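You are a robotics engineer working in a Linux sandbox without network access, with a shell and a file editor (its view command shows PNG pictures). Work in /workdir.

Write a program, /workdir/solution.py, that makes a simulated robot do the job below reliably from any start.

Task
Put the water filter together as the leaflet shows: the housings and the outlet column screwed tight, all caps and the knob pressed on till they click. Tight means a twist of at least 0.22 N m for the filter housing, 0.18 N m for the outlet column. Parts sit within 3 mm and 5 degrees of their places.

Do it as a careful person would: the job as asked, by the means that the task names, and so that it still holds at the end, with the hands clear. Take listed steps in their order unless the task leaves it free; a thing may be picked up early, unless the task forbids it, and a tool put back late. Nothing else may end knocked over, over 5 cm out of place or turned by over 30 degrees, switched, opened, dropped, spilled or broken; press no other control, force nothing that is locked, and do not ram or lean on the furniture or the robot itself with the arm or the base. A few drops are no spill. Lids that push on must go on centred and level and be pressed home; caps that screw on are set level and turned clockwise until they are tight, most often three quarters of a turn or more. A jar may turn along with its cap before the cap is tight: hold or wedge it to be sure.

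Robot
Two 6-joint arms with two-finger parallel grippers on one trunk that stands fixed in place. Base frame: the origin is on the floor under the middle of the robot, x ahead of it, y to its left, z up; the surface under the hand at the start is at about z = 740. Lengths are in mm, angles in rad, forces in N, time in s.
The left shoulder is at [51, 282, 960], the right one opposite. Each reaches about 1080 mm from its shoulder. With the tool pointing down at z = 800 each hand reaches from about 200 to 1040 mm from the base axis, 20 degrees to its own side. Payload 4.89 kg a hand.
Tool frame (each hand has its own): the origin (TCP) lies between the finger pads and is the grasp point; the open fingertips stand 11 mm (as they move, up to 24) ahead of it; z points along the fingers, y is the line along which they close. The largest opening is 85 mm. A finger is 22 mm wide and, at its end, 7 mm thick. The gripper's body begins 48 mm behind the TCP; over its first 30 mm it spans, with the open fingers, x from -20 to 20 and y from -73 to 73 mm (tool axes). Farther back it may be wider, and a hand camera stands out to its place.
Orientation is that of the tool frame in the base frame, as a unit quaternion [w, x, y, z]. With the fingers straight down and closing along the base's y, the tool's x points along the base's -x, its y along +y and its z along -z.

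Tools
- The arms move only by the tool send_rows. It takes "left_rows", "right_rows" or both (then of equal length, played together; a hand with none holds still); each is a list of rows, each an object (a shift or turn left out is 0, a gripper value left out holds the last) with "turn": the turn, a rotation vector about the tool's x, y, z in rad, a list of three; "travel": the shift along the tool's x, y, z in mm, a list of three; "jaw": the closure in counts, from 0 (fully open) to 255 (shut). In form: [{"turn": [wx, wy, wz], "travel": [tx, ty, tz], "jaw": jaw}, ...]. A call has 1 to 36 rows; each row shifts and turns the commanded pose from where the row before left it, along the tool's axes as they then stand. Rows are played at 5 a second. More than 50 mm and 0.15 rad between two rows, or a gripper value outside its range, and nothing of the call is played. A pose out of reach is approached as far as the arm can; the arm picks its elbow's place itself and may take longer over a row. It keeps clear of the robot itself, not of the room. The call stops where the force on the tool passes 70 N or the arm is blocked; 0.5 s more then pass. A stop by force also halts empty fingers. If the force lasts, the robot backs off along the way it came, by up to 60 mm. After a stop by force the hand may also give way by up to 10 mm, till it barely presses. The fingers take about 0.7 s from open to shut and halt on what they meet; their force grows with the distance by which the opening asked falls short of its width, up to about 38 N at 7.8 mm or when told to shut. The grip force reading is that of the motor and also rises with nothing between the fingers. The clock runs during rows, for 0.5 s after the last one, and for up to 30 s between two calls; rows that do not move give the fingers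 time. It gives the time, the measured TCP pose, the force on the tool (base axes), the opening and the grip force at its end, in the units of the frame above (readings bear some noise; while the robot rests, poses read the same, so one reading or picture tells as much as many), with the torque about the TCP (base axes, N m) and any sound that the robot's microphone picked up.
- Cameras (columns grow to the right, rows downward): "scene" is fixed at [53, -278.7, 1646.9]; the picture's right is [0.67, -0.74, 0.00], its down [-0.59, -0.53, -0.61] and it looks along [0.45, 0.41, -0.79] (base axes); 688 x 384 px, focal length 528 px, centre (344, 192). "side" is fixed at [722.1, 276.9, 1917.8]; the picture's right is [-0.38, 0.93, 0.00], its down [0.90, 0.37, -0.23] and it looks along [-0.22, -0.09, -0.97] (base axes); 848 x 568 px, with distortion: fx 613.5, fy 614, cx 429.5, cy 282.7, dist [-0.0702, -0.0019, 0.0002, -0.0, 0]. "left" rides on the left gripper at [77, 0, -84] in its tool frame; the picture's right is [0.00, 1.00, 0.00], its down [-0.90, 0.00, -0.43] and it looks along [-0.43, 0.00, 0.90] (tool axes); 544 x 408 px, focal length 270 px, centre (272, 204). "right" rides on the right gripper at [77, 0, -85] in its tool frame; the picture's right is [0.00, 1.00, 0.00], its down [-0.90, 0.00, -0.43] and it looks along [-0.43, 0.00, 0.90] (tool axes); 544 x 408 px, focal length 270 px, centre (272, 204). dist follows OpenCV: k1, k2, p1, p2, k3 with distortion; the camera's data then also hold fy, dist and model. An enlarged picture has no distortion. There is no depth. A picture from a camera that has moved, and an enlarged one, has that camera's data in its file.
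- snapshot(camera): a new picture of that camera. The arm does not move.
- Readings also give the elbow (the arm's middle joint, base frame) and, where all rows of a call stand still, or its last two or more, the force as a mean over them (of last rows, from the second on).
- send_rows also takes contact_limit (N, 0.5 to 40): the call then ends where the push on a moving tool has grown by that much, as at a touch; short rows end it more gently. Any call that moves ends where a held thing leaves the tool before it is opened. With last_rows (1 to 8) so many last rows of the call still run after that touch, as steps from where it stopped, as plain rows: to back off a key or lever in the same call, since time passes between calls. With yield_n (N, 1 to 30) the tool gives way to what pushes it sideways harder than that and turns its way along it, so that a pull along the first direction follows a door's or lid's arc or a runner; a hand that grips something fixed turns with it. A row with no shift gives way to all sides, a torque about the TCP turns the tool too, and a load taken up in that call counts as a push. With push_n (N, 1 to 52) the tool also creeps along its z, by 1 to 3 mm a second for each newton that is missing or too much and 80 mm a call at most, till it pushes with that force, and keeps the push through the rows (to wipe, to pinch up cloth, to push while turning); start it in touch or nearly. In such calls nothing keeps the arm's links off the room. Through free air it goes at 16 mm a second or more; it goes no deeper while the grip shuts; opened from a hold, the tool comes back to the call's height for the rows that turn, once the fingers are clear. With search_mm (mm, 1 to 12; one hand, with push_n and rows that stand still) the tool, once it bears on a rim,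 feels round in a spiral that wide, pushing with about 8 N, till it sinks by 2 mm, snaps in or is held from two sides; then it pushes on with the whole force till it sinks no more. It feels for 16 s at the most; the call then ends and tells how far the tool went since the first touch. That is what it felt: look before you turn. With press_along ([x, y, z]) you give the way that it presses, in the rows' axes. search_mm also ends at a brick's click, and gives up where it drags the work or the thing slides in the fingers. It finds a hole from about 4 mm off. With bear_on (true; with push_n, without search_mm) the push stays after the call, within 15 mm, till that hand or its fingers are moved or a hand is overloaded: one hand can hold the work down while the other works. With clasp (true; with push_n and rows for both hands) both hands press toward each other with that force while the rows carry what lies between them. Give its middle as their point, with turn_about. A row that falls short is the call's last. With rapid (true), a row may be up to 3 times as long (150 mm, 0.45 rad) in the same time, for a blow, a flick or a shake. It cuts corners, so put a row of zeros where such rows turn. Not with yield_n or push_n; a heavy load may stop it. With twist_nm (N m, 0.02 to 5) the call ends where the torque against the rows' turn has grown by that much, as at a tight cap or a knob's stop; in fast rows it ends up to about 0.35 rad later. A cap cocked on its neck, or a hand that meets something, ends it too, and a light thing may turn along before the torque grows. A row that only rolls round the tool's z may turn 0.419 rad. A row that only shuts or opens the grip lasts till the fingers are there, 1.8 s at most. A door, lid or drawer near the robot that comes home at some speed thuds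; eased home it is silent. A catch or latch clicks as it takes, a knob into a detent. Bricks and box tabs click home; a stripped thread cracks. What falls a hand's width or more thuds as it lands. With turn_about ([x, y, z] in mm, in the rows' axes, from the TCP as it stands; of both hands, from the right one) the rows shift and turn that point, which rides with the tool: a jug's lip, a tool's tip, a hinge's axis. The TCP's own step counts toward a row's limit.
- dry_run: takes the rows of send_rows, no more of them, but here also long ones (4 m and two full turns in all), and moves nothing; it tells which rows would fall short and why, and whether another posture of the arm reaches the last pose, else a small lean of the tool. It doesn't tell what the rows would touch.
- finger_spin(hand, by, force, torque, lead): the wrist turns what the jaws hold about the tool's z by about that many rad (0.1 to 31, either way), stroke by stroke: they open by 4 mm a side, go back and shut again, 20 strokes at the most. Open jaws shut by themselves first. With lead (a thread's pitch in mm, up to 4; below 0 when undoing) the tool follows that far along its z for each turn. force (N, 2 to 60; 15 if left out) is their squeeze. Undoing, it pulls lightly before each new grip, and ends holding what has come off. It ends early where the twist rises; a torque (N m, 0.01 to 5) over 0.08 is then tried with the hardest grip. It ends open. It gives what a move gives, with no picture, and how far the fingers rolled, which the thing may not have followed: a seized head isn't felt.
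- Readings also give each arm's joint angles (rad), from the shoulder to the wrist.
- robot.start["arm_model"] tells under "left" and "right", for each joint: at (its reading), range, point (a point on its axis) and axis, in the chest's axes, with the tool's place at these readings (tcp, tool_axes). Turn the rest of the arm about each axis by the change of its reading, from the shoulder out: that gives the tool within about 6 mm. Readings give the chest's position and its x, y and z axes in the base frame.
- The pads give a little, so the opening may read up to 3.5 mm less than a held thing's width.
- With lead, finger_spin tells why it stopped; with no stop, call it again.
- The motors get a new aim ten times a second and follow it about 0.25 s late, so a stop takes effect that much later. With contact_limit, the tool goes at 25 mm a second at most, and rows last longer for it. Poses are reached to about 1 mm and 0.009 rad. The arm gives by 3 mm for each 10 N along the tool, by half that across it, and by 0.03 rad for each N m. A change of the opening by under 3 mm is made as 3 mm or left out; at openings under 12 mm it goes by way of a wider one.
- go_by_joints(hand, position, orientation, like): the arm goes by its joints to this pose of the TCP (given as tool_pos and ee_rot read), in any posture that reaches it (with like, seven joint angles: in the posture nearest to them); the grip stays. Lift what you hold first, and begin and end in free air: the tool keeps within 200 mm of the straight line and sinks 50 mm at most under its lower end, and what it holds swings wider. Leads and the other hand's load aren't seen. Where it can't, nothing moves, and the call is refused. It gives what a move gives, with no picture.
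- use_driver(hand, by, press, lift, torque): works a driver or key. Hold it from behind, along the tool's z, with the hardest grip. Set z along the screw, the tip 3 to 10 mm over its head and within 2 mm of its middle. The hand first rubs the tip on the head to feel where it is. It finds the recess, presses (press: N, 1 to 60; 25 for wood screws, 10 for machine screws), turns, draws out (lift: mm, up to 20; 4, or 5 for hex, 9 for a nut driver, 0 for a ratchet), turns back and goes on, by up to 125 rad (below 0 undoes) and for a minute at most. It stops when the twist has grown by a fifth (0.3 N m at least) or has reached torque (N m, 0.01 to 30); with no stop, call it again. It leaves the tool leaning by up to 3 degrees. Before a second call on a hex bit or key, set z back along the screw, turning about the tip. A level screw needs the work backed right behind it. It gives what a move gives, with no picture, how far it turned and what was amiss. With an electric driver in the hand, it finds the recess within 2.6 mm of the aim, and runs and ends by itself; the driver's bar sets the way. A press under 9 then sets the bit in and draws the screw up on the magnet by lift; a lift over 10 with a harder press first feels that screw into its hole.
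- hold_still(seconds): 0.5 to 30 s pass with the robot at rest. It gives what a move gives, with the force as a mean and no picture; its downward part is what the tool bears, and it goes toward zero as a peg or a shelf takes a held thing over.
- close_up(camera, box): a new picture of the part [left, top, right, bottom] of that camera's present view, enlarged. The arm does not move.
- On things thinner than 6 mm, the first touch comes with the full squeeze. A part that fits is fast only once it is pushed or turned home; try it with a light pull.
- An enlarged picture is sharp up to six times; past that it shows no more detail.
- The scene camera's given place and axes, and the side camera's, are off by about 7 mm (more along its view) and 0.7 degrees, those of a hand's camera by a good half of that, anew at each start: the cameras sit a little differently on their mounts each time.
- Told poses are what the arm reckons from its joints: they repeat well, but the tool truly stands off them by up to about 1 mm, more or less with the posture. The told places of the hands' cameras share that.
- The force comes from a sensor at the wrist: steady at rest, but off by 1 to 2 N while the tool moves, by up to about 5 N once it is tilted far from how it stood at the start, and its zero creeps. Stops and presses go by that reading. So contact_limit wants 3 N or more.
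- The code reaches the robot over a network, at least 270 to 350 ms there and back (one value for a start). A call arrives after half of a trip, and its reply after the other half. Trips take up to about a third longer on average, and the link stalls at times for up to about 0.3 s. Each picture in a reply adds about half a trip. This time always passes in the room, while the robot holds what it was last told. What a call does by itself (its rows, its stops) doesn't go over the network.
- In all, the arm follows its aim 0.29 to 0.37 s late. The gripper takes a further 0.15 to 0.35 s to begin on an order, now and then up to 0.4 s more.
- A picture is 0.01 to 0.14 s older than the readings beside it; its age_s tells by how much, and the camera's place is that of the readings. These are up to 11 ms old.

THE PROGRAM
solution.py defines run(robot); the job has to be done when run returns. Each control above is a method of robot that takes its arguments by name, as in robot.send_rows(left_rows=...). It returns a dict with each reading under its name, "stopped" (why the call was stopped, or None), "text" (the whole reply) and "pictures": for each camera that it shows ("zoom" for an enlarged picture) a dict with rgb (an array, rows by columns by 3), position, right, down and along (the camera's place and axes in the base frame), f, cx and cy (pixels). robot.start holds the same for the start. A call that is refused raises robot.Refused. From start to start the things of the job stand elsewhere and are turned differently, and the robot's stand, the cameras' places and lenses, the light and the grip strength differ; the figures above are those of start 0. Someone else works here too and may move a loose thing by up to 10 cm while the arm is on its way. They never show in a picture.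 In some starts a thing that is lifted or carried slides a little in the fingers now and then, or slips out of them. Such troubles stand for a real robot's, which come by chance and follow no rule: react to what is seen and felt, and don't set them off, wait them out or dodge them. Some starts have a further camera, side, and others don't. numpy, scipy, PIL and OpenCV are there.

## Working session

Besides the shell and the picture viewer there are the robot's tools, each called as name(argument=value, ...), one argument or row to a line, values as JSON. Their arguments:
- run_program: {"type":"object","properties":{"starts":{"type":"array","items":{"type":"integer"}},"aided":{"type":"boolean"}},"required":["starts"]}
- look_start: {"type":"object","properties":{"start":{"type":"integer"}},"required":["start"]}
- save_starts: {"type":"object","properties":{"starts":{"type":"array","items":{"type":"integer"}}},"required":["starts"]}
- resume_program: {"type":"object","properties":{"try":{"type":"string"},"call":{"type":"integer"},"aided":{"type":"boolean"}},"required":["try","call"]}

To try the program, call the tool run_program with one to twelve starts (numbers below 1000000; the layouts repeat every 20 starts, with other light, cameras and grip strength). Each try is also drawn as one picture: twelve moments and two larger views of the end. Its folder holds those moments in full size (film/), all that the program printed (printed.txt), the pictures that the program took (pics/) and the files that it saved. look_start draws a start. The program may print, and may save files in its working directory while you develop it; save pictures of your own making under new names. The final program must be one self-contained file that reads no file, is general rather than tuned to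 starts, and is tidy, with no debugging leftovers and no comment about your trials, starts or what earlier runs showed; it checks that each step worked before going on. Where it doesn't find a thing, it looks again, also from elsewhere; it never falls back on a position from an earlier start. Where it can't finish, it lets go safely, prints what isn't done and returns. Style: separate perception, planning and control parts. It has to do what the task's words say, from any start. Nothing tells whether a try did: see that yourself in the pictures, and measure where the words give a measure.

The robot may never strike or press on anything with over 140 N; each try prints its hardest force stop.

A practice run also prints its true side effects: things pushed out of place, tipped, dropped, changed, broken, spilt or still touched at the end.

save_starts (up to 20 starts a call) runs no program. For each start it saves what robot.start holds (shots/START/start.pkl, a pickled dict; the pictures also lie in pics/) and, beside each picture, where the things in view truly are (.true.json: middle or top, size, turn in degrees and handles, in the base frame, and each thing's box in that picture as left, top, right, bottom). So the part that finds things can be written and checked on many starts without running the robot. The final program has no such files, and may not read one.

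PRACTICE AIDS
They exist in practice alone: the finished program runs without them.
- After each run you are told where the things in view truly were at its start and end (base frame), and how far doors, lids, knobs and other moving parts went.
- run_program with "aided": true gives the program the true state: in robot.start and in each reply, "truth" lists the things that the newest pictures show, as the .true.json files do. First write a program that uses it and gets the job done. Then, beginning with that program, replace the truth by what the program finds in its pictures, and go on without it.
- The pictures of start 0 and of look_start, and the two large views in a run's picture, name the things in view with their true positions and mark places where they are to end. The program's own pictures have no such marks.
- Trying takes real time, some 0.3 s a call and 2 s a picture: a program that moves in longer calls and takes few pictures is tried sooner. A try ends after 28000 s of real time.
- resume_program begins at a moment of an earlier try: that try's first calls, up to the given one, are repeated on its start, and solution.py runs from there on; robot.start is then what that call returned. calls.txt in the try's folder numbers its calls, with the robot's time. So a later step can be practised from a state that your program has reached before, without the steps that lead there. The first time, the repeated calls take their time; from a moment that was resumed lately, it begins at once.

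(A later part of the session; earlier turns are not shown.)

```bash
cd /workdir && grep -n "^c8[5-9] \|^c9[0-3] " runs/027_start5/all.txt | cut -c1-260; echo; cat src/12_kit.py
```

```text
49:c85 t160.0 real 220 send_rows left 2 {} aim [530.3 216.6 843.6] at [530.2, 216.8, 843.6] F [1.1, -0.2, -0.2] T [0.04, 0.15, -0.01] open 0.0 18.6 {}
50:c86 t163.2 real 224 send_rows left 6 {} aim [384.45 143.03 829.74] at [384.5, 142.4, 830.3] F [1.1, -0.3, 0.1] T [0.05, 0.16, 0.01] open 20.0 0.1 {}
51:c88 t164.9 real 227 send_rows left 1 {} aim [384.12 142.99 829.93] at [384.6, 142.7, 830.1] F [1.3, -0.4, 0.1] T [0.07, 0.17, 0.01] open 20.0 0.1 {}
52:c89 t167.8 real 230 send_rows left 10 {'contact_limit': 10.0} aim [384.12 142.99 781.93] at [384.6, 142.7, 783.0] F [0.9, -0.3, 0.2] T [0.02, 0.13, 0.0] open 20.0 0.0 {}
53:c90 t169.3 real 233 send_rows left 1 {} aim [384.12 142.99 781.93] at [385.0, 142.5, 784.6] F [0.0, 0.2, 6.0] T [0.04, 0.16, -0.01] open 0.0 13.5 {}
54:c91 t171.3 real 236 send_rows left 1 {} aim [384.12 142.99 781.93] at [385.0, 142.5, 784.7] F [1.1, -0.1, -0.2] T [0.01, 0.16, 0.01] open 20.0 0.0 {}
55:c92 t172.8 real 238 send_rows left 3 {} aim [384.12 142.99 829.93] at [384.4, 142.7, 830.9] F [1.0, -0.2, -0.5] T [0.02, 0.13, 0.0] open 20.0 0.1 {}



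def chamfered(radius, foot, top, chamfer, bore=0.0, rims=(), at=(0.0, 0.0, 0.0)):
    outline = ((radius, foot), (radius, top - chamfer), (radius - chamfer, top))
    return Round(outline, bore, outline + tuple(rims), Pose(np.array(at, float)))


def ring(radius, bore, height):
    outline = ((radius, 0.0), (radius, height))
    return Round(outline, bore, outline + ((bore, 0.0), (bore, height)))


def spout_model():
    path = [(16, 0, 10), (22, 0, 11.5), (57.5, 0, 33.5), (67, 0, 34.5), (81, 0, 30), (87, 0, 19), (88, 0, 12)]
    arm = [rod(a, b, 5.0, sides=math.dist(a, b) > 12) for a, b in zip(path, path[1:])]
    return [ring(16.0, 7.5, 20.0)] + arm + [rod((88, 0, 12), (88, 0, 0), 6.0, sides=False)]


@dataclass(frozen=True)
class Patch:
    """A stretch of a part that shows in one colour."""
    colour: str
    radius: float
    low: float
    high: float
    bore: float = 0.0

    @property
    def stands_out(self):
        return self.colour != "mirror"

    @property
    def hue(self):
        return "blue" if self.colour in ("bluish", "clear") else self.colour

    @property
    def core(self):
        """Points well inside it."""
        radius, length = (self.radius + self.bore) / 2, self.high - self.low
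        heights = np.linspace(self.low + 2.5, self.high - 2.5, 1 + int(length / 14))
        return np.concatenate([circle(radius, height, 4 + int(radius / 2)) for height in heights])


@dataclass(eq=False)
class Kind:
    """A kind of part, upright with its foot at the origin.

    width is what the fingers close on, aside how far from the axis they do so, and tips how far over
    the foot they end. A soft part is held with a slight squash. rest is the height of the foot in the
    kit, holder the reach and height of what it stands in there. socket is the radius of a cap's hole.
    """
    name: str
    count: int
    model: list
    patches: tuple
    width: float
    tips: float
    aside: float = 0.0
    squash: float = 0.0
    rest: float = 0.0
    holder: tuple = ()
    socket: float = 0.0

    @property
    def radius(self):
        return self.model[0].radius

    @property
    def height(self):
        return max(piece.span[1] for piece in self.model if not piece.at.p.any())

    @property
    def is_ring(self):
        return self.height < self.radius / 2


def cap(name, count, colour, radius, height, chamfer, socket):
    return Kind(name, count, [chamfered(radius, 0.0, height, chamfer)], (Patch(colour, radius, 0.0, height),),
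                2 * radius, 4.0, socket=socket)


def cartridge(name, colour):
    body = chamfered(20.0, 0.0, 72.0, 1.0, 6.6, ((8.0, 72.0), (6.6, 70.6)))
    return Kind(name, 1, [body], (Patch(colour, 20.0, 0.0, 72.0),), 40.0, 46.0)


INLET_CAP = cap("inlet cap", 1, "green", 10.0, 18.0, 2.0, 5.5)
RETAINER = cap("retainer cap", 3, "blue", 14.5, 16.5, 1.5, 6.5)
KNOB = cap("knob", 1, "black", 15.0, 20.0, 3.0, 7.5)
CARTRIDGES = (cartridge("sediment cartridge", "white"), cartridge("carbon cartridge", "black"),
              cartridge("resin cartridge", "yellow"))
SEAL = Kind("seal", 3, [ring(28.6, 24.2, 5.0)], (Patch("black", 28.6, 0.0, 5.0, 24.2),),
            6.4, 2.0, aside=26.2, rest=16.0, holder=(68.0, 8.0))
WASHER = Kind("outlet washer", 1, [ring(14.0, 6.4, 5.0)], (Patch("red", 14.0, 0.0, 5.0, 6.4),),
              28.0, -1.0, squash=2.3, rest=16.0, holder=(68.0, 8.0))
RISER = Kind("riser pipe", 3, [chamfered(6.0, 0.0, 100.0, 1.0, 3.9, ((3.9, 100.0), (6.0, 90.0), (6.0, 97.0)))],
             (Patch("bluish", 6.0, 90.0, 97.0), Patch("white", 6.0, 25.0, 89.0)),
             12.0, 74.0, rest=8.0, holder=(40.0, 32.0))
HOUSING = Kind("housing", 3, [ring(28.4, 24.7, 18.0), Round(((27.5, 18.0), (27.5, 111.0), (24.5, 114.0)),
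                                                            rims=((26.8, 113.0),), clear=True)],
               (Patch("blue", 28.6, 0.0, 18.0), Patch("clear", 27.5, 20.0, 111.0)), 57.0, 88.0)
COLUMN = Kind("outlet column", 1, [chamfered(13.0, 0.0, 115.0, 0.6), chamfered(6.9, 115.0, 146.0, 1.0)],
              (Patch("yellow", 6.9, 115.0, 146.0), Patch("mirror", 13.0, 0.0, 105.0)), 26.5, 93.0)
SPOUT = Kind("spout", 1, spout_model(), (Patch("chrome", 16.0, 0.0, 20.0, 7.5),), 32.0, 3.0)
KINDS = (HOUSING, *CARTRIDGES, SEAL, WASHER, COLUMN, RISER, RETAINER, INLET_CAP, KNOB, SPOUT)

# The base's own frame: the origin is on the table under its middle, x runs from IN to OUT.
DECK, BOSS_TOP = 32.0, 49.0
INLET_X, BOSS_X, OUTLET_X = -160.0, (-100.0, -14.0, 72.0), 146.0
SLAB = block((-180, 180), (-50, 50), (0, DECK))
BOSSES = [chamfered(23.9, DECK, BOSS_TOP, 1.2, 6.15, ((7.35, BOSS_TOP), (6.15, 47.8)), (x, 0, 0)) for x in BOSS_X]
STUDS = [chamfered(4.9, DECK, 44.0, 1.0, at=(INLET_X, 0, 0)), chamfered(5.8, DECK, 49.0, 1.1, at=(OUTLET_X, 0, 0))]
BASE_MODEL = BOSSES + STUDS


@dataclass(eq=False)
class Part:
    """A part at its last known pose; score tells how much it looked like its kind."""
    kind: Kind
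    pose: Pose
    score: float = 1.0

    @property
    def pieces(self):
        return placed(self.kind.model, self.pose)

    @property
    def middle(self):
        return self.pose.to_world(UP * self.kind.height / 2)

    @property
    def upended(self):
        return replace(self, pose=self.pose @ Pose(UP * self.kind.height, DOWN))

    @property
    def level(self):
        """The height of its lowest point over the table."""
        lean = self.pose.lean
        return (self.middle[2] - TABLE_Z - abs(math.cos(lean)) * self.kind.height / 2
                - math.sin(lean) * self.kind.radius)


def upright(point, height=0.0, yaw=0.0):
    return Pose(at_height(point, TABLE_Z + height), turn(UP * yaw))


def resting(kind, point, lean, yaw=0.0, level=0.0):
    """The pose of a part with its middle over the point and its top leaning toward yaw."""
    rotation = turn(UP * yaw) @ turn((0.0, lean, 0.0))
    rise = abs(math.cos(lean)) * kind.height / 2 + abs(math.sin(lean)) * kind.radius
    return Pose(at_height(point, TABLE_Z + level + rise) - rotation[:, 2] * kind.height / 2, rotation)


@dataclass(eq=False)
class Step:
    """One step of the leaflet: which part goes where along the base, and how it is fixed.

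    The heights are those of the part's foot over the table: where it meets the guide that takes it,
    how far it sinks while it is held and lightly pushed, and where it ends. lead and torque belong
    to threads.
    """
    kind: Kind
    x: float
    guide: Round
    entry: float
    rest: float
    seat: float
    fixing: str
    lead: float = 0.0
    torque: float = 0.0

    @property
    def is_pierced(self):
        """Whether the guide stands out of the seated part's top."""
        return self.entry > self.seat + self.kind.height


def leaflet_steps():
    inlet, outlet = STUDS
    risers = [chamfered(6.0, 122.0, 134.0, 1.0, 3.9, ((3.9, 134.0), (6.0, 131.0)), (x, 0, 0)) for x in BOSS_X]
    pin = chamfered(6.9, 172.5, 183.0, 1.0, at=(OUTLET_X, 0, 0))
    steps = [Step(INLET_CAP, INLET_X, inlet, 44.0, 36.0, DECK, "snap")]
    steps += [Step(SEAL, x, boss, BOSS_TOP, 47.0, DECK, "drop") for x, boss in zip(BOSS_X, BOSSES)]
    steps += [Step(RISER, x, boss, BOSS_TOP, 34.0, 34.0, "slide") for x, boss in zip(BOSS_X, BOSSES)]
    steps += [Step(kind, x, riser, 134.0, BOSS_TOP, BOSS_TOP, "slide") for kind, x, riser in zip(CARTRIDGES, BOSS_X, risers)]
    steps += [Step(RETAINER, x, riser, 134.0, 126.0, 121.4, "snap") for x, riser in zip(BOSS_X, risers)]
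    steps += [Step(HOUSING, x, boss, BOSS_TOP, 43.4, 37.0, "screw", 2.3, 0.36) for x, boss in zip(BOSS_X, BOSSES)]
    return steps + [Step(WASHER, OUTLET_X, outlet, 49.0, 43.0, DECK, "drop"),
                    Step(COLUMN, OUTLET_X, outlet, 49.0, 45.0, 37.0, "screw", 1.45, 0.30),
                    Step(SPOUT, OUTLET_X, pin, 183.0, 152.0, 152.0, "slide"),
                    Step(KNOB, OUTLET_X, pin, 183.0, 176.0, 172.3, "snap")]


def seat_pose(base, step, height):
    """Where the step's part stands at that height; its x points to the base's labelled side."""
    return base @ Pose(np.array([step.x, 0.0, height]), turn(-UP * math.pi / 2))
```

```bash
cd /workdir && cat src/32_plan.py
```

```text
SURVEY_Z = 1100.0
GRIP_DEPTH = 14.0
RAISE, ROLL = 48.0, 17.0
MOST_TILT = 1.0
YAWS = np.arange(24) * math.pi / 12
SMALL_PITCHES = (0.0, 0.2, -0.2, 0.35, -0.35)
STEEP_PITCHES = (0.5, -0.5, 0.65, -0.65, 0.8, -0.8, 0.95, -0.95)
FOLDED_ELBOW = 2.66


class NoWay(Exception):
    """The planner finds no way to do what is asked."""


def tool_rotation(yaw, pitch=0.0):
    return turn(UP * yaw) @ turn((0.0, pitch, 0.0)) @ DOWN


@functools.cache
def hand_skin(opening):
    return skin(hand_model(opening))


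def grip_width(kind, hold):
    """What the fingers close on: the part's width or, if they hold it by its ends, its height."""
    return kind.height if abs(hold.axis[1]) > 0.8 else kind.width


def loaded_skin(kind, hold):
    return np.r_[hand_skin(round(grip_width(kind, hold))), skin(placed(kind.model, hold))]


def hold_for(kind, pitch, spin, floors):
    """The pose of a part in the frame of a tool that leans by pitch from the part's downward axis.

    floors are (lean, gap): with the part leaning so, the fingertips stay that far over its lowest point.
    """
    slant = abs(math.sin(pitch))
    crossing = (1 - slant) * (kind.tips + GRIP_DEPTH) + slant * max(kind.tips, kind.height / 2)
    depth = min(GRIP_DEPTH, (crossing - kind.tips) / math.cos(pitch)) if abs(pitch) < 0.5 else GRIP_DEPTH
    if abs(pitch) > 2.0:
        crossing = kind.height - crossing
    for lean, gap in floors:
        tilt = min(abs(wrap(pitch + lean)), abs(wrap(pitch - lean)), MOST_TILT)
        over_floor = np.interp(lean, (0, math.pi / 2, math.pi), (crossing, kind.radius, kind.height - crossing))
        depth = min(depth, (over_floor - gap - 11 * math.sin(tilt)) / math.cos(tilt))
    rotation = tool_rotation(spin, pitch)
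    tcp = UP * crossing + rotation[:, 2] * (depth - tip_reach(kind.width)) + rotation[:, 1] * kind.aside
    return Pose(tcp, rotation).inverse()


def holds_by_ends(kind):
    """The poses of a lying part in the frame of a tool that comes from above and closes on its ends."""
    tcp = np.array([min(GRIP_DEPTH, kind.radius - 5) - tip_reach(kind.height), 0.0, kind.height / 2])
    return [Pose(tcp, np.array([[0.0, 0.0, 1.0], [side, 0.0, 0.0], [0.0, side, 0.0]])).inverse() for side in (1, -1)]


def tools_for(kind, pose, hold):
    """The tool poses, fingers closing about level and not tilted too far, that hold a part so at that pose."""
    if kind is SPOUT:
        rotations = [pose.R]
    elif abs(pose.axis[2]) > 0.75:
        sense = math.copysign(1.0, pose.axis[2])
        rotations = [turn_onto(UP, sense * pose.axis) @ turn(UP * yaw) @ (np.eye(3) if sense > 0 else DOWN) for yaw in YAWS]
    else:
        rotations = [turn(UP * (yaw_of(pose.axis) + flip)) @ turn((0.0, sign * pose.lean, 0.0)) @ turn(UP * roll)
                     for flip, sign in ((0, 1), (math.pi, -1)) for roll in (0.0, 0.15, -0.15, 0.28, -0.28)]
    tools = [Pose(pose.p, rotation) @ hold.inverse() for rotation in rotations]
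    return [tool for tool in tools if -tool.axis[2] >= math.cos(MOST_TILT)]


def along_tool(hold):
    """Whether a held part's axis lies so close to the tool's that the wrist can turn it."""
    return hold.axis[2] < -math.cos(0.04) and flat_distance(hold.p - hold.axis * hold.p[2] / hold.axis[2], (0, 0)) < 3.0


def fingertip_height(tool, kind):
    """How far over the table the lowest point of the fingers is, while they hold such a part."""
    return tool.to_world(hand_skin(round(kind.width)))[:, 2].min() - TABLE_Z


def fingertips_at(point, pitch):
    """The tool poses, leaning by pitch, at which the lowest edge of the shut fingertips is at the point."""
    edge = Pose(np.array([11.0 * np.sign(pitch), 0, -tip_reach(0.0)]))
    return [Pose(point, tool_rotation(yaw, pitch)) @ edge for yaw in YAWS]


def close_view(part):
    """The middle and the size of a picture that shows a part closely."""
    if part.kind is SPOUT:
        return part.pose.to_world((40.0, 0.0, 20.0)), 150.0
    return part.middle, 1.1 * math.hypot(2 * part.kind.radius, part.kind.height) + 30


def sweep(start, end, extra_turn=0.0, step=45.0, bulge=np.zeros(3)):
    """Poses after start up to end, a row apart; extra_turn about the vertical takes the long way round."""
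    swing = wrap(yaw_of(end.R[:, 1]) - yaw_of(start.R[:, 1])) + extra_turn
    rest = turn_of(start.R.T @ turn(-UP * swing) @ end.R)
    length = np.linalg.norm(end.p - start.p) + math.pi * np.linalg.norm(bulge)
    count = math.ceil(max(length / step, (abs(swing) + np.linalg.norm(rest)) / 0.14, 1e-3))
    return [Pose(start.p + share * (end.p - start.p) + math.sin(math.pi * share) * bulge,
                 turn(UP * share * swing) @ start.R @ turn(share * rest)) for share in np.arange(1, count + 1) / count]


def approach_rise(part):
    """How far over its grasp the open hand waits, so that the fingertips clear the part's top."""
    return max(RAISE, abs(part.pose.axis[2]) * (part.kind.height - part.kind.tips) + 20)


def descent(start, end):
    """Poses straight down to end, closer together at the heights where things stand."""
    between = Pose(at_height(end.p, np.clip(TABLE_Z + TALLEST_THING + 50, end.p[2], start.p[2])), end.R)
    return sweep(start, between) + sweep(between, end, step=16.0)


def hover_rise(step, hold, stack_top):
    """How far over its seat a held part waits, so that the camera sees past it to the guide."""
    camera_height = (hold.inverse() @ CAMERA).p[2]
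    needed = step.kind.radius + min(step.guide.radius, 8.0) + 2
    sight = 30.0 if step.kind is SEAL else min(camera_height * needed / (CAMERA.p[0] - needed), 85.0)
    return max(step.entry + sight, stack_top + 22) - step.seat


@dataclass
class Transfer:
    """Taking a part with one hand to its seat or, if staged, to a free spot from where it gets there."""
    hand: str
    part: Part
    hold: Pose
    pick: Pose
    opening: float
    cost: float
    place: Pose = None
    staged: bool = False


@dataclass
class Nudge:
    """Rolling a lying part out of a tight place under the shut fingertips; they reach over its top by overlap."""
    hand: str
    part: Part
    start: Pose
    way: np.ndarray
    overlap: float


class Planner:
    """Plans for one arm at a time, with the other at its rest. shunned holds what has proved to be blocked."""

    def __init__(self, scene, kinematics):
        self.scene, self.kinematics, self.shunned, self.shunned_spots = scene, kinematics, [], []
        self.rest = {"left": Pose(np.array([330.0, min(520.0, scene.left_wall - 230), SURVEY_Z]), DOWN),
                     "right": Pose(np.array([330.0, -480.0, SURVEY_Z]), DOWN)}
        self.other_arm = {hand: kinematics[other].solids(self.rest[other], 30.0) for hand, other in (HANDS, HANDS[::-1])}

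    def clearance(self, hand, poses, body, without=None):
        """For each tool pose the room round the body's points and the arm (below 0 out of reach), and the joints."""
        positions, rotations = np.array([pose.p for pose in poses]), np.array([pose.R for pose in poses])
        joints, easy, links = self.kinematics[hand].solve(positions, rotations)
        room = np.full(len(poses), -50.0)
        if easy.any():
            points = positions[easy, None] + np.einsum("nij,mj->nmi", rotations[easy], body)
            starts, ends = links[easy, :, :1], links[easy, :, 1:]
            spheres, radii = starts + np.linspace(0, 1, 7)[:, None] * (ends - starts), LINK_RADII[:, None]
            things, ground, other_arm = self.scene.things(without), self.scene.ground(), self.other_arm[hand]
            over_ground = distance_to(ground, points, 25.0).min(1)
            room[easy] = np.min([
                distance_to(things + self.scene.ROBOT_STAND + other_arm, points, 25.0).min(1),
                np.where(over_ground > 0.2, distance_to(ground, points + UP * 6, 25.0).min(1), -1),
                (distance_to(things + ground, spheres[:, :5], 100.0) - radii[:5]).min((1, 2)) - 6,
                (distance_to(other_arm, spheres, 120.0) - radii).min((1, 2)) - 24,
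                distance_to_line(points[:, ::4], starts[:, -1], ends[:, -1]).min(1) - LINK_RADII[-1] - 20], axis=0)
        return room, joints

    def costs(self, hand, tools, rises, opening, without=None):
        """How awkward it is to come straight down to each tool pose; infinite where it cannot be done."""
        poses = [tool.shifted(UP * rise) for tool in tools for rise in rises]
        room, joints = self.clearance(hand, poses, hand_skin(round(opening)), without)
        room, roll = room.reshape(len(tools), -1).min(1), joints[::len(rises), 5]
        fold = np.maximum(joints[::len(rises), 2] - FOLDED_ELBOW, 0)
        slant = np.abs([tool.R[2, 1] for tool in tools])
        blocked = [sum(whose == hand and flat_distance(pose.p, tool.p) < 30 and angle_between(pose, tool) < 0.4
                       for whose, pose in self.shunned) for tool in tools]
        cost = 0.2 * (10 - np.minimum(room, 10)) + 0.12 * roll ** 2 + 12 * fold + 4 * slant + 5 * np.array(blocked)
        return np.where(room >= 2.0, cost, np.inf)

    def best_pick(self, hand, part, hold):
        """Cost, tool pose and opening of the best way to take a part with this hold."""
        tools, best = tools_for(part.kind, part.pose, hold), (np.inf, None, None)
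        for spare, penalty in ((14.0 if part.kind.aside else 20.0, 0.0), (9.0, 0.7)):
            if tools and best[0] > penalty + 0.5:
                opening = grip_width(part.kind, hold) + spare
                costs = penalty + self.costs(hand, tools, (0, 15, 30, approach_rise(part)), opening, part)
                best = min(best, (costs.min(), tools[costs.argmin()], opening), key=lambda option: option[0])
        return best

    def stack_top(self, step):
        return max(piece.at.p[2] + piece.span[1] for piece in self.scene.assembly(step.x))

    def best_mount(self, hand, step, hold, without):
        """Cost and tool pose of the best way to bring a part with this hold to its seat."""
        seat = seat_pose(self.scene.base, step, step.seat)
        tools, top = tools_for(step.kind, seat, hold), hover_rise(step, hold, self.stack_top(step))
        if not tools:
            return np.inf, None
        lowest = step.entry + 4 - fingertip_height(tools[0], step.kind) if step.kind.is_ring else 0.0
        rises = np.linspace(lowest, top, 2 + int((top - lowest) / 25))
        costs = self.costs(hand, tools, rises, step.kind.width + 11, without)
        guide = seat_pose(self.scene.base, step, step.entry).p
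        others = [piece for piece in self.scene.things(without) if flat_distance(piece.at.p, guide) > 1]
        for i in np.flatnonzero(np.isfinite(costs)):
            sight = np.linspace(guide, (tools[i] @ CAMERA).p + UP * top, 30)
            costs[i] += 0.25 * (10 - np.clip(distance_to(others, sight).min(), -10, 10))
        return costs.min(), tools[costs.argmin()]

    @staticmethod
    def holds(part, pitches, put_lean=None):
        on_rail = part.kind.is_ring and abs(part.level - part.kind.rest) < 2
        floors = [(part.pose.lean, -5.0 if on_rail else 1.0)]
        floors += [(put_lean, -1.0)] if put_lean is not None and not part.kind.is_ring else []
        spins = [side + swing for side in (0, math.pi) for swing in (0, -0.5, 0.5)] if part.kind is SPOUT else [0.0]
        return [(pitch, hold_for(part.kind, pitch, spin, floors)) for pitch in pitches for spin in spins]

    def direct(self, step, part, hand_costs):
        """The best transfer that takes a roughly upright part straight to its seat, or None."""
        best = None
        pitches = (0.0,) if step.fixing == "screw" else SMALL_PITCHES
        for hand, (pitch, hold) in itertools.product(HANDS, self.holds(part, pitches) if part.pose.lean < 0.6 else ()):
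            cost = hand_costs[hand] + (15 if part.kind.is_ring else 6) * abs(pitch)
            if best is None or cost + 0.5 < best.cost:
                pick_cost, pick, opening = self.best_pick(hand, part, hold)
                mount_cost, place = self.best_mount(hand, step, hold, part) if pick else (np.inf, None)
                if cost + pick_cost + mount_cost < (best.cost if best else np.inf):
                    best = Transfer(hand, part, hold, pick, opening, cost + pick_cost + mount_cost, place)
        return best

    def hold_tiers(self, part, lean):
        """Lists of (penalty, hold) with which a part can be put down at that lean, the usual ones first."""
        kind, halfway = part.kind, (part.pose.lean + lean) / 2

        def pitched(offsets):
            return [(3 * abs(offset), hold) for offset in offsets for sign in ((1, -1) if halfway > 0.2 else (1,))
                    for _, hold in self.holds(part, (sign * (halfway + offset),), lean)]

        if abs(part.pose.lean - lean) > 0.4:
            yield pitched((0.0, 0.17, -0.17))
            yield pitched((0.35, -0.35))
            return
        yield pitched(SMALL_PITCHES)
        shifts = [(side * 6.0, 0.0, 0.0) for side in (-1, 1)]
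        yield [(1 + penalty, hold.shifted(shift)) for penalty, hold in pitched(SMALL_PITCHES[:3]) for shift in shifts]
        if lean and kind.height > 50:
            yield [(1 + penalty, hold.shifted(hold.axis * share * kind.height))
                   for penalty, hold in pitched(SMALL_PITCHES[:3]) for share in (0.22, 0.44)]
        if lean and kind.height < 75:
            yield [(1.0, hold.shifted(shift)) for hold in holds_by_ends(kind) for shift in [np.zeros(3)] + shifts]
        yield pitched(STEEP_PITCHES)

    def picks(self, part, hand_costs, lean):
        """The ways to take a part so that it can be put down upright (lean 0) or on its side, the best first."""
        picks = []
        for tier in self.hold_tiers(part, lean):
            for hand, (penalty, hold) in itertools.product(HANDS, tier):
                cost, pick, opening = self.best_pick(hand, part, hold)
                if pick:
                    picks.append(Transfer(hand, part, hold, pick, opening, cost + hand_costs[hand] + penalty))
            if any(pick.cost < 2.0 for pick in picks):
                break
        return sorted(picks, key=lambda pick: pick.cost)

    def free_spots(self, kind, near, without):
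        """Bare places on the table, the roomy ones close to the given points first."""
        spots = GRID[::14, ::14][within(self.scene.table, 55 + kind.radius)[::14, ::14]]
        solids = self.scene.things(without) + self.scene.ground()[1:]
        solids += [rod(at_height(spot, TABLE_Z), at_height(spot, TABLE_Z + 60), 70.0) for spot in self.shunned_spots]
        room = np.min([distance_to(solids, spots + UP * height, 120.0) for height in (8, 60)], axis=0) - kind.radius
        detour = sum(np.linalg.norm((spots - point)[:, :2], axis=1) for point in near)
        detour += 5 * np.maximum(70 - room, 0) + 2 * np.maximum(spots[:, 1] - self.scene.left_wall + 260, 0)
        return [spots[i] for i in np.argsort(detour) if room[i] > 22]

    def best_put(self, hand, kind, pose, hold, without):
        """Cost and tool pose of the best way to put a held part down at that pose."""
        tools = tools_for(kind, pose, hold)
        if not tools:
            return np.inf, None
        lowest = max(3.0, 2 - fingertip_height(tools[0], kind)) if kind.is_ring else 3.0
        costs = self.costs(hand, tools, (lowest, 25, RAISE + 20), grip_width(kind, hold) + 16, without)
        return costs.min(), tools[costs.argmin()]

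    def staged(self, step, part, hand_costs, lean, spots):
        """The best transfer that puts a part on one of the spots, so that it gets on from there; or None."""
        kind, best = part.kind, None
        picks = self.picks(part, hand_costs, lean)[:6]
        yaws = (0.0, math.pi, math.pi / 2, -math.pi / 2) if lean or kind is SPOUT else (0.0,)
        for rank, (spot, yaw) in enumerate(itertools.product(spots[:8] + spots[8:120:4], yaws)):
            if not picks or best and best.cost < picks[0].cost + 1.0 + 0.25 * rank / len(yaws):
                break
            there = Part(kind, resting(kind, spot, lean, yaw))
            if distance_to(self.scene.things(part) + self.scene.ground()[1:], skin(there.pieces)).min() < 20:
                continue
            for pick in picks:
                put_cost, place = self.best_put(pick.hand, kind, there.pose, pick.hold, part)
                if put_cost < 3.0:
                    with self.scene.supposing([part], [there]), contextlib.suppress(NoWay):
                        onward = self.picks(there, hand_costs, 0.0) if lean else [self.direct(step, there, hand_costs)]
                        cost = pick.cost + put_cost + (onward[0].cost / 2 if any(onward) else np.inf)
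                        if cost < (best.cost if best else np.inf):
                            start, end = (pose.shifted(UP * RAISE) for pose in (pick.pick, place))
                            self.route(pick.hand, self.rest[pick.hand], start, hand_skin(round(pick.opening)), there)
                            self.route(pick.hand, start, end, loaded_skin(kind, pick.hold), there)
                            best = replace(pick, cost=cost, place=place, staged=True)
                    break
        return best

    def restaged(self, step, part, hand_costs, shun=()):
        """A transfer that stands a part up, or else lays it down, on a free spot away from the given points; or None."""
        spots = self.free_spots(part.kind, (part.middle, seat_pose(self.scene.base, step, 0.0).p), part)
        spots = [spot for spot in spots if all(flat_distance(spot, point) > 170 for point in shun)]
        for lean in [0.0] * (part.pose.lean < 2.2) + [math.pi / 2] * (part.pose.lean > 0.7 and not part.kind.is_ring):
            fresh = [spot for spot in spots if abs(part.pose.lean - lean) > 0.4 or flat_distance(spot, part.middle) > 60]
            if option := self.staged(step, part, hand_costs, lean, fresh):
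                return option
        return None

    def onward(self, step, hand_costs):
        """A transfer that brings a part for this step to its seat, or nearer to it; or None."""
        goal = seat_pose(self.scene.base, step, 0.0).p
        parts = sorted(self.scene.loose_of(step.kind), key=lambda part: flat_distance(part.middle, goal))
        options = [option for part in parts if (option := self.direct(step, part, hand_costs))]
        if options:
            return min(options, key=lambda option: option.cost)
        return next((option for part in parts if (option := self.restaged(step, part, hand_costs))), None)

    def clearing(self, step, hand_costs):
        """A transfer that puts aside a part that stands in this step's way, or None."""
        points = [seat_pose(self.scene.base, step, 0.0).p] + [part.middle for part in self.scene.loose_of(step.kind)]

        def gap(part):
            return min(flat_distance(part.middle, point) for point in points) - part.middle[2] + TABLE_Z

        near = sorted((part for part in self.scene.loose if part.kind is not step.kind and gap(part) < 110), key=gap)
        for count in range(1, len(near) + 1):
            with self.scene.supposing(near[:count], []):
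                helps = self.onward(step, hand_costs) or any(map(self.nudge, self.scene.loose_of(step.kind)))
            for part in near[:count][::-1] if helps else ():
                its_step = [other for other in leaflet_steps() if other.kind is part.kind][-1]
                if option := self.restaged(its_step, part, hand_costs, points):
                    return option
        return None

    def nudge(self, part):
        """A way to roll a lying part to where there is more room round it, or None."""
        solids, body = self.scene.things(part) + self.scene.ground()[1:], skin(part.pieces)
        body = body[body[:, 2] > part.middle[2] - 1]
        ways = [side * heading(yaw_of(part.pose.axis) + math.pi / 2) for side in (-1, 1)]
        way = max(ways, key=lambda way: distance_to(solids, body + way * ROLL).mean())
        if abs(part.pose.axis[2]) > 0.3 or not self.scene.is_on_table(part.middle + way * 80):
            return None
        top = part.middle + UP * (part.kind.radius + tip_reach(0.0))
        for overlap, hand in itertools.product((20.0, 14.0, 9.0, 6.0, 3.5), HANDS):
            tools = [Pose(top + way * (FINGER_WIDTH / 2 - overlap), tool_rotation(yaw_of(way) + flip)) for flip in (0.0, math.pi)]
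            costs = sum(self.costs(hand, [tool.shifted(way * along) for tool in tools], (0, 20, RAISE), 0.0, part)
                        for along in (0.0, 14.0 + overlap))
            if np.isfinite(costs.min()):
                return Nudge(hand, part, tools[costs.argmin()], way, overlap)
        return None

    def next_move(self, step, busy_hand):
        """The transfer or nudge that takes this step on."""
        hand_costs = {hand: 0.0 if hand == busy_hand else 0.4 for hand in HANDS}
        move = self.onward(step, hand_costs) or next(filter(None, map(self.nudge, self.scene.loose_of(step.kind))), None)
        move = move or self.clearing(step, hand_costs)
        if move is None:
            raise NoWay(f"no grasp reaches the {step.kind.name}")
        return move

    def setting_down(self, hand, kind, hold, near):
        """A tool pose that stands a held part, or else lays it, on a free spot."""
        spots = self.free_spots(kind, (near,), None)[:60]
        for lean in (0.0, math.pi / 2):
            options = [self.best_put(hand, kind, resting(kind, spot, lean), hold, None) for spot in spots]
            costs = [cost + 0.04 * rank for rank, (cost, _) in enumerate(options)]
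            if np.isfinite(costs).any():
                return options[np.argmin(costs)][1]
        raise NoWay(f"no free spot for the {kind.name}")

    def touch(self, hand, step, tool, side):
        """A pose near the tool's at which the shut fingertips lie on the seated part.

        That is at its middle or, if the guide stands out there, beside the guide toward side.
        """
        top = seat_pose(self.scene.base, step, step.seat + step.kind.height).p
        if step.is_pierced:
            options = [[Pose(top + (step.guide.radius + 12.4) * heading(side + swing) + UP * tip_reach(0.0),
                             tool_rotation(side + swing + flip)) for flip in (0.0, math.pi)]
                       for swing in (0.0, 0.4, -0.4, 0.8, -0.8, 1.6, -1.6)]
        else:
            options = [fingertips_at(top, pitch) for pitch in SMALL_PITCHES]
        for tools in options:
            costs = self.costs(hand, tools, (18, 30, RAISE), 0.0)
            costs += 0.2 * np.array([angle_between(option, tool) for option in tools])
            if np.isfinite(costs.min()):
                return tools[costs.argmin()]
        raise NoWay(f"no room to press on the {step.kind.name}")

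    def viewpoint(self, hand, point):
        """A tool pose from which the camera has a wide view of the table round the point, or None."""
        for back, z in ((0, 1030), (0, 1080), (70, 1030), (70, 1080), (150, 1030), (220, 1030)):
            position = (max(point[0] - back, 290), min(point[1], self.scene.left_wall - 210), z)
            pose = Pose(np.array(position, float), tool_rotation(0.0, 0.12 if back < 100 else 0.0))
            if self.clearance(hand, [pose], hand_skin(85))[0][0] > 15:
                return pose
        return None

    def standpoints(self, hand, point):
        """Up to three tool poses from which the camera sees the point from near by and from different sides."""
        options = []
        for yaw in YAWS[::2]:
            poses = [Pose(at_height(point, z) - back * heading(yaw), tool_rotation(yaw))
                     for z in point[2] + np.array([170, 220, 280]) for back in (50, 0, 110)]
            room, joints = self.clearance(hand, poses, hand_skin(85))
            eyes = [(pose @ CAMERA).p for pose in poses]
            options += [(pose, eye) for pose, eye, free, fold in zip(poses, eyes, room, joints[:, 2]) if free > 15 and fold < FOLDED_ELBOW
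                        and distance_to(self.scene.things(), np.linspace(eye, point, 30)[:-2]).min() > 0][:1]
        groups = itertools.combinations(options, min(len(options), 3))
        group = max(groups, key=lambda group: min((math.dist(a[1], b[1]) for a, b in itertools.combinations(group, 2)), default=0))
        return [pose for pose, _ in group]

    def route(self, hand, start, goal, body, without=None):
        """The legs of a clear path: up as little as will do, across, and down."""
        middle, lowest, best = (start.p + goal.p) / 2, min(start.p[2], goal.p[2]), (-1.0, None)
        inward = min(self.scene.left_wall - 330 - middle[1], 0.0)
        bulges = np.array([(0, 0, 0), (430 - middle[0], inward, 0), (600 - middle[0], inward, 0)])
        for height, bulge in itertools.product(np.arange(lowest, max(lowest + 1, 1170), 25.0), bulges):
            above = [Pose(at_height(pose.p, max(height, pose.p[2])), pose.R) for pose in (start, goal)]
            for extra_turn in (0.0, 2 * math.pi, -2 * math.pi):
                across = sweep(*above, extra_turn, bulge=bulge)
                legs = [sweep(start, above[0]), across, descent(above[1], goal)]
                poses = [start] + [pose for leg in legs for pose in leg]
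                joints, easy, _ = self.kinematics[hand].solve(np.array([pose.p for pose in poses]),
                                                              np.array([pose.R for pose in poses]))
                if easy[2:].all() and np.abs(np.diff(joints, axis=0)).max() < 1.0:
                    dense = [pose for a, b in zip([above[0]] + across, across) for pose in sweep(a, b, step=20.0)]
                    room = self.clearance(hand, dense, body, without)[0].min()
                    down = self.clearance(hand, sweep(above[1], goal, step=20.0), body, without)[0].min()
                    if down >= 1.0 and room > best[0] + 2:
                        best = room, legs
                    break
            if best[0] >= 18.0:
                break
        if best[1] is None:
            raise NoWay("no clear path")
        return best[1]
```

```bash
cd /workdir && cat src/40_control.py && grep -h "^c[0-9]* t[0-9]* seal " runs/025_start1[1-5]/log.txt | cut -c1-150 | head -12; grep -c "missed the seal" runs/02[3-7]_start*/log.txt | grep -v ":0"
```

```text
# ======================================================================================
# Control: one arm
# ======================================================================================

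MOST_ROWS = 36
STILL = {"travel": [0.0, 0.0, 0.0]}


class Setback(Exception):
    """Something went otherwise than planned; the step can be tried again."""


class Slip(Setback):
    """The held part has left the fingers."""


class Arm:
    """Moves one hand. aim is the pose last commanded, pose the one measured.

    load is (kind, hold), the hold being the part's pose in the tool's frame; grasp is the hold as it was taken.
    """

    def __init__(self, robot, hand):
        self.robot, self.hand = robot, hand
        self.correction, self.load, self.grasp, self.heard = Pose(np.zeros(3)), None, None, ""
        self.note(robot.start)
        self.aim, self.asked_opening = self.pose, self.opening

    def note(self, reply):
        w, x, y, z = reply[f"{self.hand}_ee_rot"]
        self.pose = Pose(np.array(reply[f"{self.hand}_tool_pos"], float), Rotation.from_quat([x, y, z, w]).as_matrix())
        self.opening, self.grip = reply[f"{self.hand}_opening"], reply[f"{self.hand}_grasp_force"]
        self.stopped = reply["stopped"]
        self.heard += str(reply.get("heard") or "")

    def jaw(self, opening):
        self.asked_opening = opening
        return round(255 * (1 - min(opening, FULL_OPENING) / FULL_OPENING))

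    def play(self, rows, **options):
        for first in range(0, len(rows), MOST_ROWS):
            self.note(self.robot.send_rows(**{f"{self.hand}_rows": rows[first:first + MOST_ROWS]}, **options))
            if self.load and "left the tool" in (self.stopped or ""):
                kind, self.load, self.aim = self.load[0], None, self.pose
                raise Slip(f"the {kind.name} has slipped out")
            if self.stopped:
                break

    def follow(self, legs, opening=None, **options):
        """Goes along lists of poses, pausing between them; tells whether it got to the end."""
        rows = []
        for leg in legs:
            if np.linalg.norm(leg[-1].p - self.aim.p) < 0.02 and np.allclose(leg[-1].R, self.aim.R, atol=2e-4):
                continue
            rows += [STILL] * bool(rows)
            for pose in leg:
                change, self.aim = self.aim.inverse() @ pose, pose
                rows.append({"travel": change.p.tolist(), "turn": turn_of(change.R).tolist()})
        if opening is not None and opening != self.asked_opening:
            rows = [dict((rows or [STILL])[0], jaw=self.jaw(opening))] + rows[1:]
        if not rows:
            return True
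        self.play(rows, **options)
        error = self.aim.inverse() @ self.pose
        apart, twisted = np.linalg.norm(error.p), np.linalg.norm(turn_of(error.R))
        if self.stopped or apart > 2.5 or twisted > 0.03:
            self.aim = self.pose
        return not self.stopped and apart < 22 and twisted < 0.1

    def move(self, goal, pace=30.0):
        if not self.follow([sweep(self.aim, goal, step=pace)]):
            raise Setback(f"the {self.hand} arm was held up: {self.stopped or 'it fell short'}")

    def rise(self, by, pace=20.0):
        self.move(self.aim.shifted(UP * by), pace)

    def lower(self, by, limit=7.0, pace=3.0):
        """Goes down gently until something is touched; tells whether that happened."""
        return not self.follow([sweep(self.aim, self.aim.shifted(-UP * by), step=pace)], contact_limit=limit)

    def settle(self, goal, within, point=np.zeros(3)):
        """Corrects the aim until a point of the tool's frame stands over where it does at the goal."""
        for _ in range(5):
            error, twist = goal.to_world(point) - self.pose.to_world(point), turn_of(goal.R @ self.pose.R.T)
            if math.hypot(*error[:2]) < within and abs(error[2]) < 1.5 and np.linalg.norm(twist) < 0.015:
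                break
            gain = 0.7 if np.linalg.norm(error) < 1.5 else 1.0
            rotation = turn(0.8 * twist * (np.linalg.norm(twist) >= 0.012)) @ self.aim.R
            self.move(Pose(self.aim.to_world(point) + gain * error - rotation @ point, rotation))

    def push(self, force, seconds, **options):
        """Pushes straight down with that force."""
        self.play([STILL] * round(5 * seconds), push_n=force, press_along=(-self.aim.R[2]).tolist(), **options)
        self.aim = self.pose

    def set_opening(self, opening):
        self.play([{"jaw": self.jaw(opening)}])

    def spin(self, by, lead, torque):
        """Screws in what the fingers are round; tells whether the twist rose to the torque."""
        self.note(self.robot.finger_spin(hand=self.hand, by=by, force=25, torque=torque, lead=lead))
        self.aim, self.asked_opening = self.pose, self.opening
        return "twist" in (self.stopped or "")

    def look(self, point=None, size=None):
        """A view from the hand's camera: the whole of it, or enlarged to size mm round a point."""
        if point is None:
            picture = self.robot.snapshot(camera=self.hand)["pictures"][self.hand]
        else:
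            q = (self.pose @ CAMERA @ self.correction).to_local(point)
            half = PICTURE_SIZE / 2 * np.clip(LENS_F * size / q[2] / PICTURE_SIZE[1], 0.17, 1.0)
            middle = np.clip(PICTURE_SIZE / 2 + LENS_F * q[:2] / q[2], half, PICTURE_SIZE - half)
            box = np.r_[middle - half, middle + half].tolist()
            picture = self.robot.close_up(camera=self.hand, box=box)["pictures"]["zoom"]
        in_view = placed(hand_model(self.opening + 1)[:7], self.pose)
        if point is None and self.load:
            in_view += self.carried.pieces
        return View(picture, self.hand, self.correction, in_view)

    @property
    def carried(self):
        kind, hold = self.load
        return Part(kind, self.pose @ hold)
c69 t133 seal -100.0 left  [397. 364. 782.] 15/0 20.4 -> [600. 405. 798.] 15/0 cost 1.8 real 239
c90 t164 seal -14.0 left  [404. 276. 782.] 0/0 20.4 -> [597. 321. 798.] 0/0 cost 1.9 real 292
c108 t191 seal 72.0 left  [411. 187. 781.] -15/0 20.4 -> [588. 235. 798.] 0/0 cost 1.9 real 336
c122 t216 seal 72.0 left  [484.  33. 766.] -30/0 20.4 -> [588. 235. 798.] 0/0 cost 1.8 real 377
c105 t206 seal -100.0 left  [311. 261. 783.] 0/0 20.4 -> [438. 365. 798.] 15/0 cost 1.7 real 334
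c127 t239 seal -14.0 left  [322. 346. 783.] -30/0 20.4 -> [459. 282. 798.] 0/0 cost 1.7 real 384
c148 t271 seal 72.0 left  [321. 173. 782.] -15/0 20.4 -> [481. 196. 798.] -15/0 cost 1.8 real 435
c66 t124 seal -100.0 left  [310. 264. 783.] -15/0 20.4 -> [443. 234. 798.] -15/0 cost 1.7 real 220
c88 t156 seal -14.0 left  [316.  85. 782.] -30/0 20.4 -> [443. 147. 798.] -15/0 cost 1.8 real 276
c105 t184 seal 72.0 left  [310. 176. 782.] -15/0 20.4 -> [449.  59. 798.] -30/0 cost 1.9 real 321
c71 t134 seal -100.0 left  [321. 108. 781.] -30/0 20.4 -> [519. 291. 798.] 0/0 cost 1.9 real 237
c92 t167 seal -14.0 left  [317. 198. 781.] -15/0 20.4 -> [528. 205. 798.] -15/0 cost 1.9 real 292
runs/023_start3/log.txt:3
runs/025_start7/log.txt:2
runs/026_start1/log.txt:8
runs/026_start11/log.txt:8
runs/026_start18/log.txt:4
runs/026_start9/log.txt:9
runs/027_start10/log.txt:11
runs/027_start2/log.txt:33
runs/027_start3/log.txt:12
runs/027_start4/log.txt:10
runs/027_start5/log.txt:35
```

```bash
cd /workdir && for s in 4 6; do echo "#### $s"; sed -n '/==== STEP 3 /,/==== STEP [4-9] /p' runs/027_start$s/log.txt | cut -c1-200 | head -70; done
```

```text
#### 4
c147 t279 ==== STEP 3 seal real 424 cpu 46 rss 427
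c147 t279 seal 72.0 left  [326. 339. 782.] -90/-0 20.4 -> [500. 149. 798.] -15/0 cost 3.3 real 425
c148 t284       send_rows {} {'hardest press of base, trunk or arm so far': '75 N'} [325.7, 339.3, 829.7] F [0.1, -1.2, 0.9] open 20.0
c149 t284    sight v022 [298.91 338.99 755.63] d [-0.41 -0.01  0.22] dyaw -0.0 sup 0.98 scale 1.009
c150 t286       send_rows {} {'hardest press of base, trunk or arm so far': '75 N'} [325.7, 339.2, 829.7] F [0.1, -1.0, 1.3] open 20.0
c151 t289       send_rows {'contact_limit': 10.0} {'hardest press of base, trunk or arm so far': '75 N'} [325.0, 339.2, 782.6] F [0.2, 0.2, 0.9] open 20.0
c152 t290       send_rows {} {'hardest press of base, trunk or arm so far': '75 N'} [325.0, 339.2, 782.7] F [0.2, 0.5, 1.0] open 6.4
c153 t292       send_rows {} {'hardest press of base, trunk or arm so far': '75 N'} [324.9, 339.4, 830.2] F [0.4, 0.0, 0.1] open 6.4
c153 t292    take True 6.4 32.2
c154 t295       send_rows {} {'hardest press of base, trunk or arm so far': '75 N'} [500.1, 149.9, 845.4] F [0.0, 0.2, 0.4] open 6.4
c155 t295    held  v023 d [ 0.56  0.18 -0.63] turn [ 1.02 -1.21  2.13] sup 0.92 scale 1.006
c156 t295    guide v024 d [-0.02  0.03  0.01] alone [0. 0. 0.] sup 0.71 scale 1.000
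c157 t297       send_rows {} {'hardest press of base, trunk or arm so far': '75 N'} [500.6, 149.1, 845.5] F [-0.6, 0.1, 0.8] open 6.4
c158 t299       send_rows {'contact_limit': 8.0} {'hardest press of base, trunk or arm so far': '75 N'} [500.8, 149.0, 819.0] F [0.1, -0.5, 0.7] open 6.4
c159 t300       send_rows {} {'hardest press of base, trunk or arm so far': '75 N'} [500.9, 149.0, 818.9] F [0.1, -0.5, 0.5] open 6.4
c160 t302       send_rows {} {'hardest press of base, trunk or arm so far': '75 N'} [499.8, 148.5, 819.9] F [-0.2, -0.8, 0.5] open 6.4
c161 t303       send_rows {} {'hardest press of base, trunk or arm so far': '75 N'} [499.9, 148.5, 819.9] F [-0.1, -0.7, 0.4] open 6.4
c162 t304       send_rows {} {'hardest press of base, trunk or arm so far': '75 N'} [500.8, 149.1, 819.1] F [0.0, -0.6, 0.4] open 6.4
c163 t305       send_rows {} {'hardest press of base, trunk or arm so far': '75 N'} [500.6, 149.1, 819.2] F [0.3, -0.6, 0.6] open 6.4
c164 t307       send_rows {'contact_limit': 7.0} {'stopped': 'stopped in row 3 (left hand): the held thing left the tool; the commanded pose is now the measured one', 'hardest press of base, trunk or 
c165 t308       send_rows {} {'hardest press of base, trunk or arm so far': '75 N'} [499.9, 148.5, 845.6] F [0.1, -0.8, 0.0] open 0.0
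c166 t310       send_rows {} {'hardest press of base, trunk or arm so far': '75 N'} [499.0, 149.4, 861.7] F [-0.2, -0.1, 0.1] open 36.0
c167 t310    TRUE housing seal (496.0, 130.0, 787.0) 27 yaw -11.0
c167 t310    seated v025 d [ 1.61  0.67 12.94] turn [  8.96  12.86 178.62] sup 0.38 scale 0.998
c168 t314       send_rows {} {'hardest press of base, trunk or arm so far': '75 N'} [471.6, 94.4, 831.3] F [1.0, 0.0, 1.2] open 0.0
c169 t317       send_rows {'contact_limit': 5.0} {'hardest press of base, trunk or arm so far': '75 N'} [471.9, 94.4, 795.8] F [-0.5, 0.1, 2.4] open 0.0
c170 t318       send_rows {} {'hardest press of base, trunk or arm so far': '75 N'} [471.7, 94.5, 825.3] F [-0.1, -1.0, 0.1] open 0.0
c170 t318    press -5.3 14.0 
c171 t321       send_rows {} {'hardest press of base, trunk or arm so far': '75 N'} [562.4, 215.3, 1030.8] F [0.8, -1.0, 0.5] open 85.2
c173 t323       send_rows {} {'hardest press of base, trunk or arm so far': '75 N'} [402.4, 125.5, 1030.3] F [0.1, -0.1, 1.1] open 85.2
c175 t326       send_rows {} {'hardest press of base, trunk or arm so far': '75 N'} [562.9, 34.5, 1029.8] F [-0.4, -0.1, 0.5] open 85.2
c176 t326    guesses seal [495, 129, 786]/152:0.69 [517, -11, 773]/76:0.19 [444, -20, 750]/55:0.12 [493, 211, 740]/97:0.11
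c177 t335       send_rows {} {'hardest press of base, trunk or arm so far': '75 N'} [450.9, 105.0, 956.5] F [0.4, -0.6, 0.7] open 85.2
c179 t340       send_rows {} {'hardest press of base, trunk or arm so far': '75 N'} [537.8, 104.9, 956.4] F [-0.3, -0.6, 1.2] open 85.2
c181 t347       send_rows {} {'hardest press of base, trunk or arm so far': '75 N'} [494.7, 179.7, 956.8] F [0.6, -0.5, 0.9] open 85.2
c182 t347    inspect v026 3 [495, 130, 787]/152:0.79 rest [495, 130, 787]/27:0.79
c182 t347 seal 72.0 right  [487. 120. 820.] 149/3 15.4 -> [474. 143. 798.] 45/-0 cost 6.1 real 549
c183 t354       send_rows {} {'hardest press of base, trunk or arm so far': '75 N'} [329.6, 520.5, 1100.2] F [0.5, -0.9, 0.7] open 85.2
c184 t359       send_rows {} {'hardest press of base, trunk or arm so far': '75 N'} [487.7, 119.5, 868.8] F [0.1, -0.3, 1.5] open 14.8
c185 t359    sight v029 [495.14 128.85 785.21] d [0.49 0.09 0.13] dyaw -0.7 sup 0.88 scale 1.006
c186 t361       send_rows {} {'hardest press of base, trunk or arm so far': '75 N'} [487.6, 119.3, 869.0] F [0.2, -0.7, 2.0] open 14.8
c187 t364       send_rows {'contact_limit': 10.0} {'hardest press of base, trunk or arm so far': '75 N'} [488.3, 119.4, 820.9] F [1.0, -0.2, 1.6] open 14.8
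c188 t366       send_rows {} {'hardest press of base, trunk or arm so far': '75 N'} [488.2, 119.3, 820.8] F [0.8, -0.3, 2.1] open 0.0
c189 t367       send_rows {} {'hardest press of base, trunk or arm so far': '75 N'} [488.2, 119.3, 820.8] F [1.0, -0.5, 1.7] open 14.8
c190 t369       send_rows {} {'hardest press of base, trunk or arm so far': '75 N'} [488.2, 119.5, 868.9] F [0.0, -0.8, 1.1] open 14.8
c190 t369 PRINT Trying again: the fingers missed the seal.
c190 t369 seal 72.0 right  [488. 120. 820.] 149/3 15.4 -> [474. 143. 798.] 45/-0 cost 5.6 real 577
c191 t369    TRUE housing seal (495.0, 128.0, 786.0) 25 yaw -15.0
c191 t369    sight v030 [494.6  126.39 785.27] d [-0.54 -2.46  0.06] dyaw -4.2 sup 0.88 scale 1.003
c192 t372       send_rows {} {'hardest press of base, trunk or arm so far': '75 N'} [489.0, 116.1, 868.6] F [0.1, -0.3, 1.4] open 14.8
c193 t376       send_rows {'contact_limit': 10.0} {'hardest press of base, trunk or arm so far': '75 N'} [489.0, 116.4, 820.6] F [0.3, -1.0, 1.6] open 14.8
c194 t377       send_rows {} {'hardest press of base, trunk or arm so far': '75 N'} [489.0, 116.4, 820.6] F [0.6, -1.2, 1.6] open 0.0
c195 t378       send_rows {} {'hardest press of base, trunk or arm so far': '75 N'} [489.0, 116.4, 820.6] F [0.4, -1.1, 2.3] open 14.8
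c196 t380       send_rows {} {'hardest press of base, trunk or arm so far': '75 N'} [488.6, 115.9, 868.0] F [0.4, -0.6, 1.2] open 14.8
c196 t380 PRINT Trying again: the fingers missed the seal.
c196 t380 seal 72.0 right  [489. 117. 821.] 150/1 20.4 -> [474. 143. 798.] 45/-0 cost 5.0 real 594
c197 t383       send_rows {} {'hardest press of base, trunk or arm so far': '75 N'} [488.7, 115.9, 868.0] F [0.7, -0.5, 1.0] open 20.0
c198 t383    TRUE housing seal (495.0, 128.0, 787.0) 19 yaw -14.0
c198 t383    sight v031 [494.16 125.67 785.21] d [-0.44 -0.72 -0.06] dyaw -2.1 sup 0.52 scale 0.997
c199 t385       send_rows {} {'hardest press of base, trunk or arm so far': '75 N'} [488.3, 115.6, 868.3] F [0.3, -0.8, 1.7] open 20.0
c200 t388       send_rows {'contact_limit': 10.0} {'hardest press of base, trunk or arm so far': '75 N'} [488.5, 115.2, 819.9] F [-0.3, -0.2, 2.1] open 20.0
c201 t389       send_rows {} {'hardest press of base, trunk or arm so far': '75 N'} [488.5, 115.3, 820.1] F [-0.4, -0.3, 1.8] open 0.0
c202 t391       send_rows {} {'hardest press of base, trunk or arm so far': '75 N'} [488.5, 115.3, 820.1] F [-0.2, -0.3, 1.8] open 20.0
c203 t393       send_rows {} {'hardest press of base, trunk or arm so far': '75 N'} [488.4, 115.1, 867.7] F [0.5, -0.1, 1.3] open 20.0
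c203 t393 PRINT Trying again: the fingers missed the seal.
c203 t393 seal 72.0 right  [489. 116. 820.] 150/-0 20.4 -> [474. 143. 798.] 45/-0 cost 5.0 real 610
c204 t393    TRUE housing seal (494.0, 126.0, 786.0) 21 yaw -15.0
c204 t393    sight v032 [494.08 124.42 784.98] d [-0.08 -1.25 -0.23] dyaw -0.9 sup 0.63 scale 0.990
c205 t396       send_rows {} {'hardest press of base, trunk or arm so far': '75 N'} [489.1, 114.2, 867.5] F [0.0, 0.0, 1.0] open 20.0
c206 t399       send_rows {'contact_limit': 10.0} {'hardest press of base, trunk or arm so far': '75 N'} [488.7, 113.9, 819.8] F [0.9, -0.4, 2.3] open 20.0
#### 6
c123 t233 ==== STEP 3 seal real 358 cpu 32 rss 445
c123 t233 seal 72.0 left  [405. 393. 782.] 15/0 20.4 -> [522. 198. 798.] -15/-0 cost 1.6 real 359
c125 t237    sight v016 [411.76 367.06 755.85] d [ 0.38 -0.71  0.11] dyaw -0.0 sup 0.89 scale 1.005
c129 t245    take True 6.5 25.6
c130 t248    DROPPED seal at [521.5 197.3 844.6] row 7
c130 t248 PRINT Trying again: the seal was dropped on purpose.
c132 t250    TRUE housing seal (514.0, 184.0, 787.0) 26 yaw -123.0
c136 t255    guesses seal [513, 183, 786]/23:0.70 [464, -24, 748]/59:0.25 [526, 11, 748]/120:0.25 [279, 101, 797]/104:0.16
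c142 t276    inspect v017 3 [513, 183, 787]/154:0.73 rest [513, 183, 787]/25:0.73
c142 t276 ==== FAILED no grasp reaches the seal
c142 t276 ==== STEP 4 riser pipe real 426 cpu 52 rss 445
```

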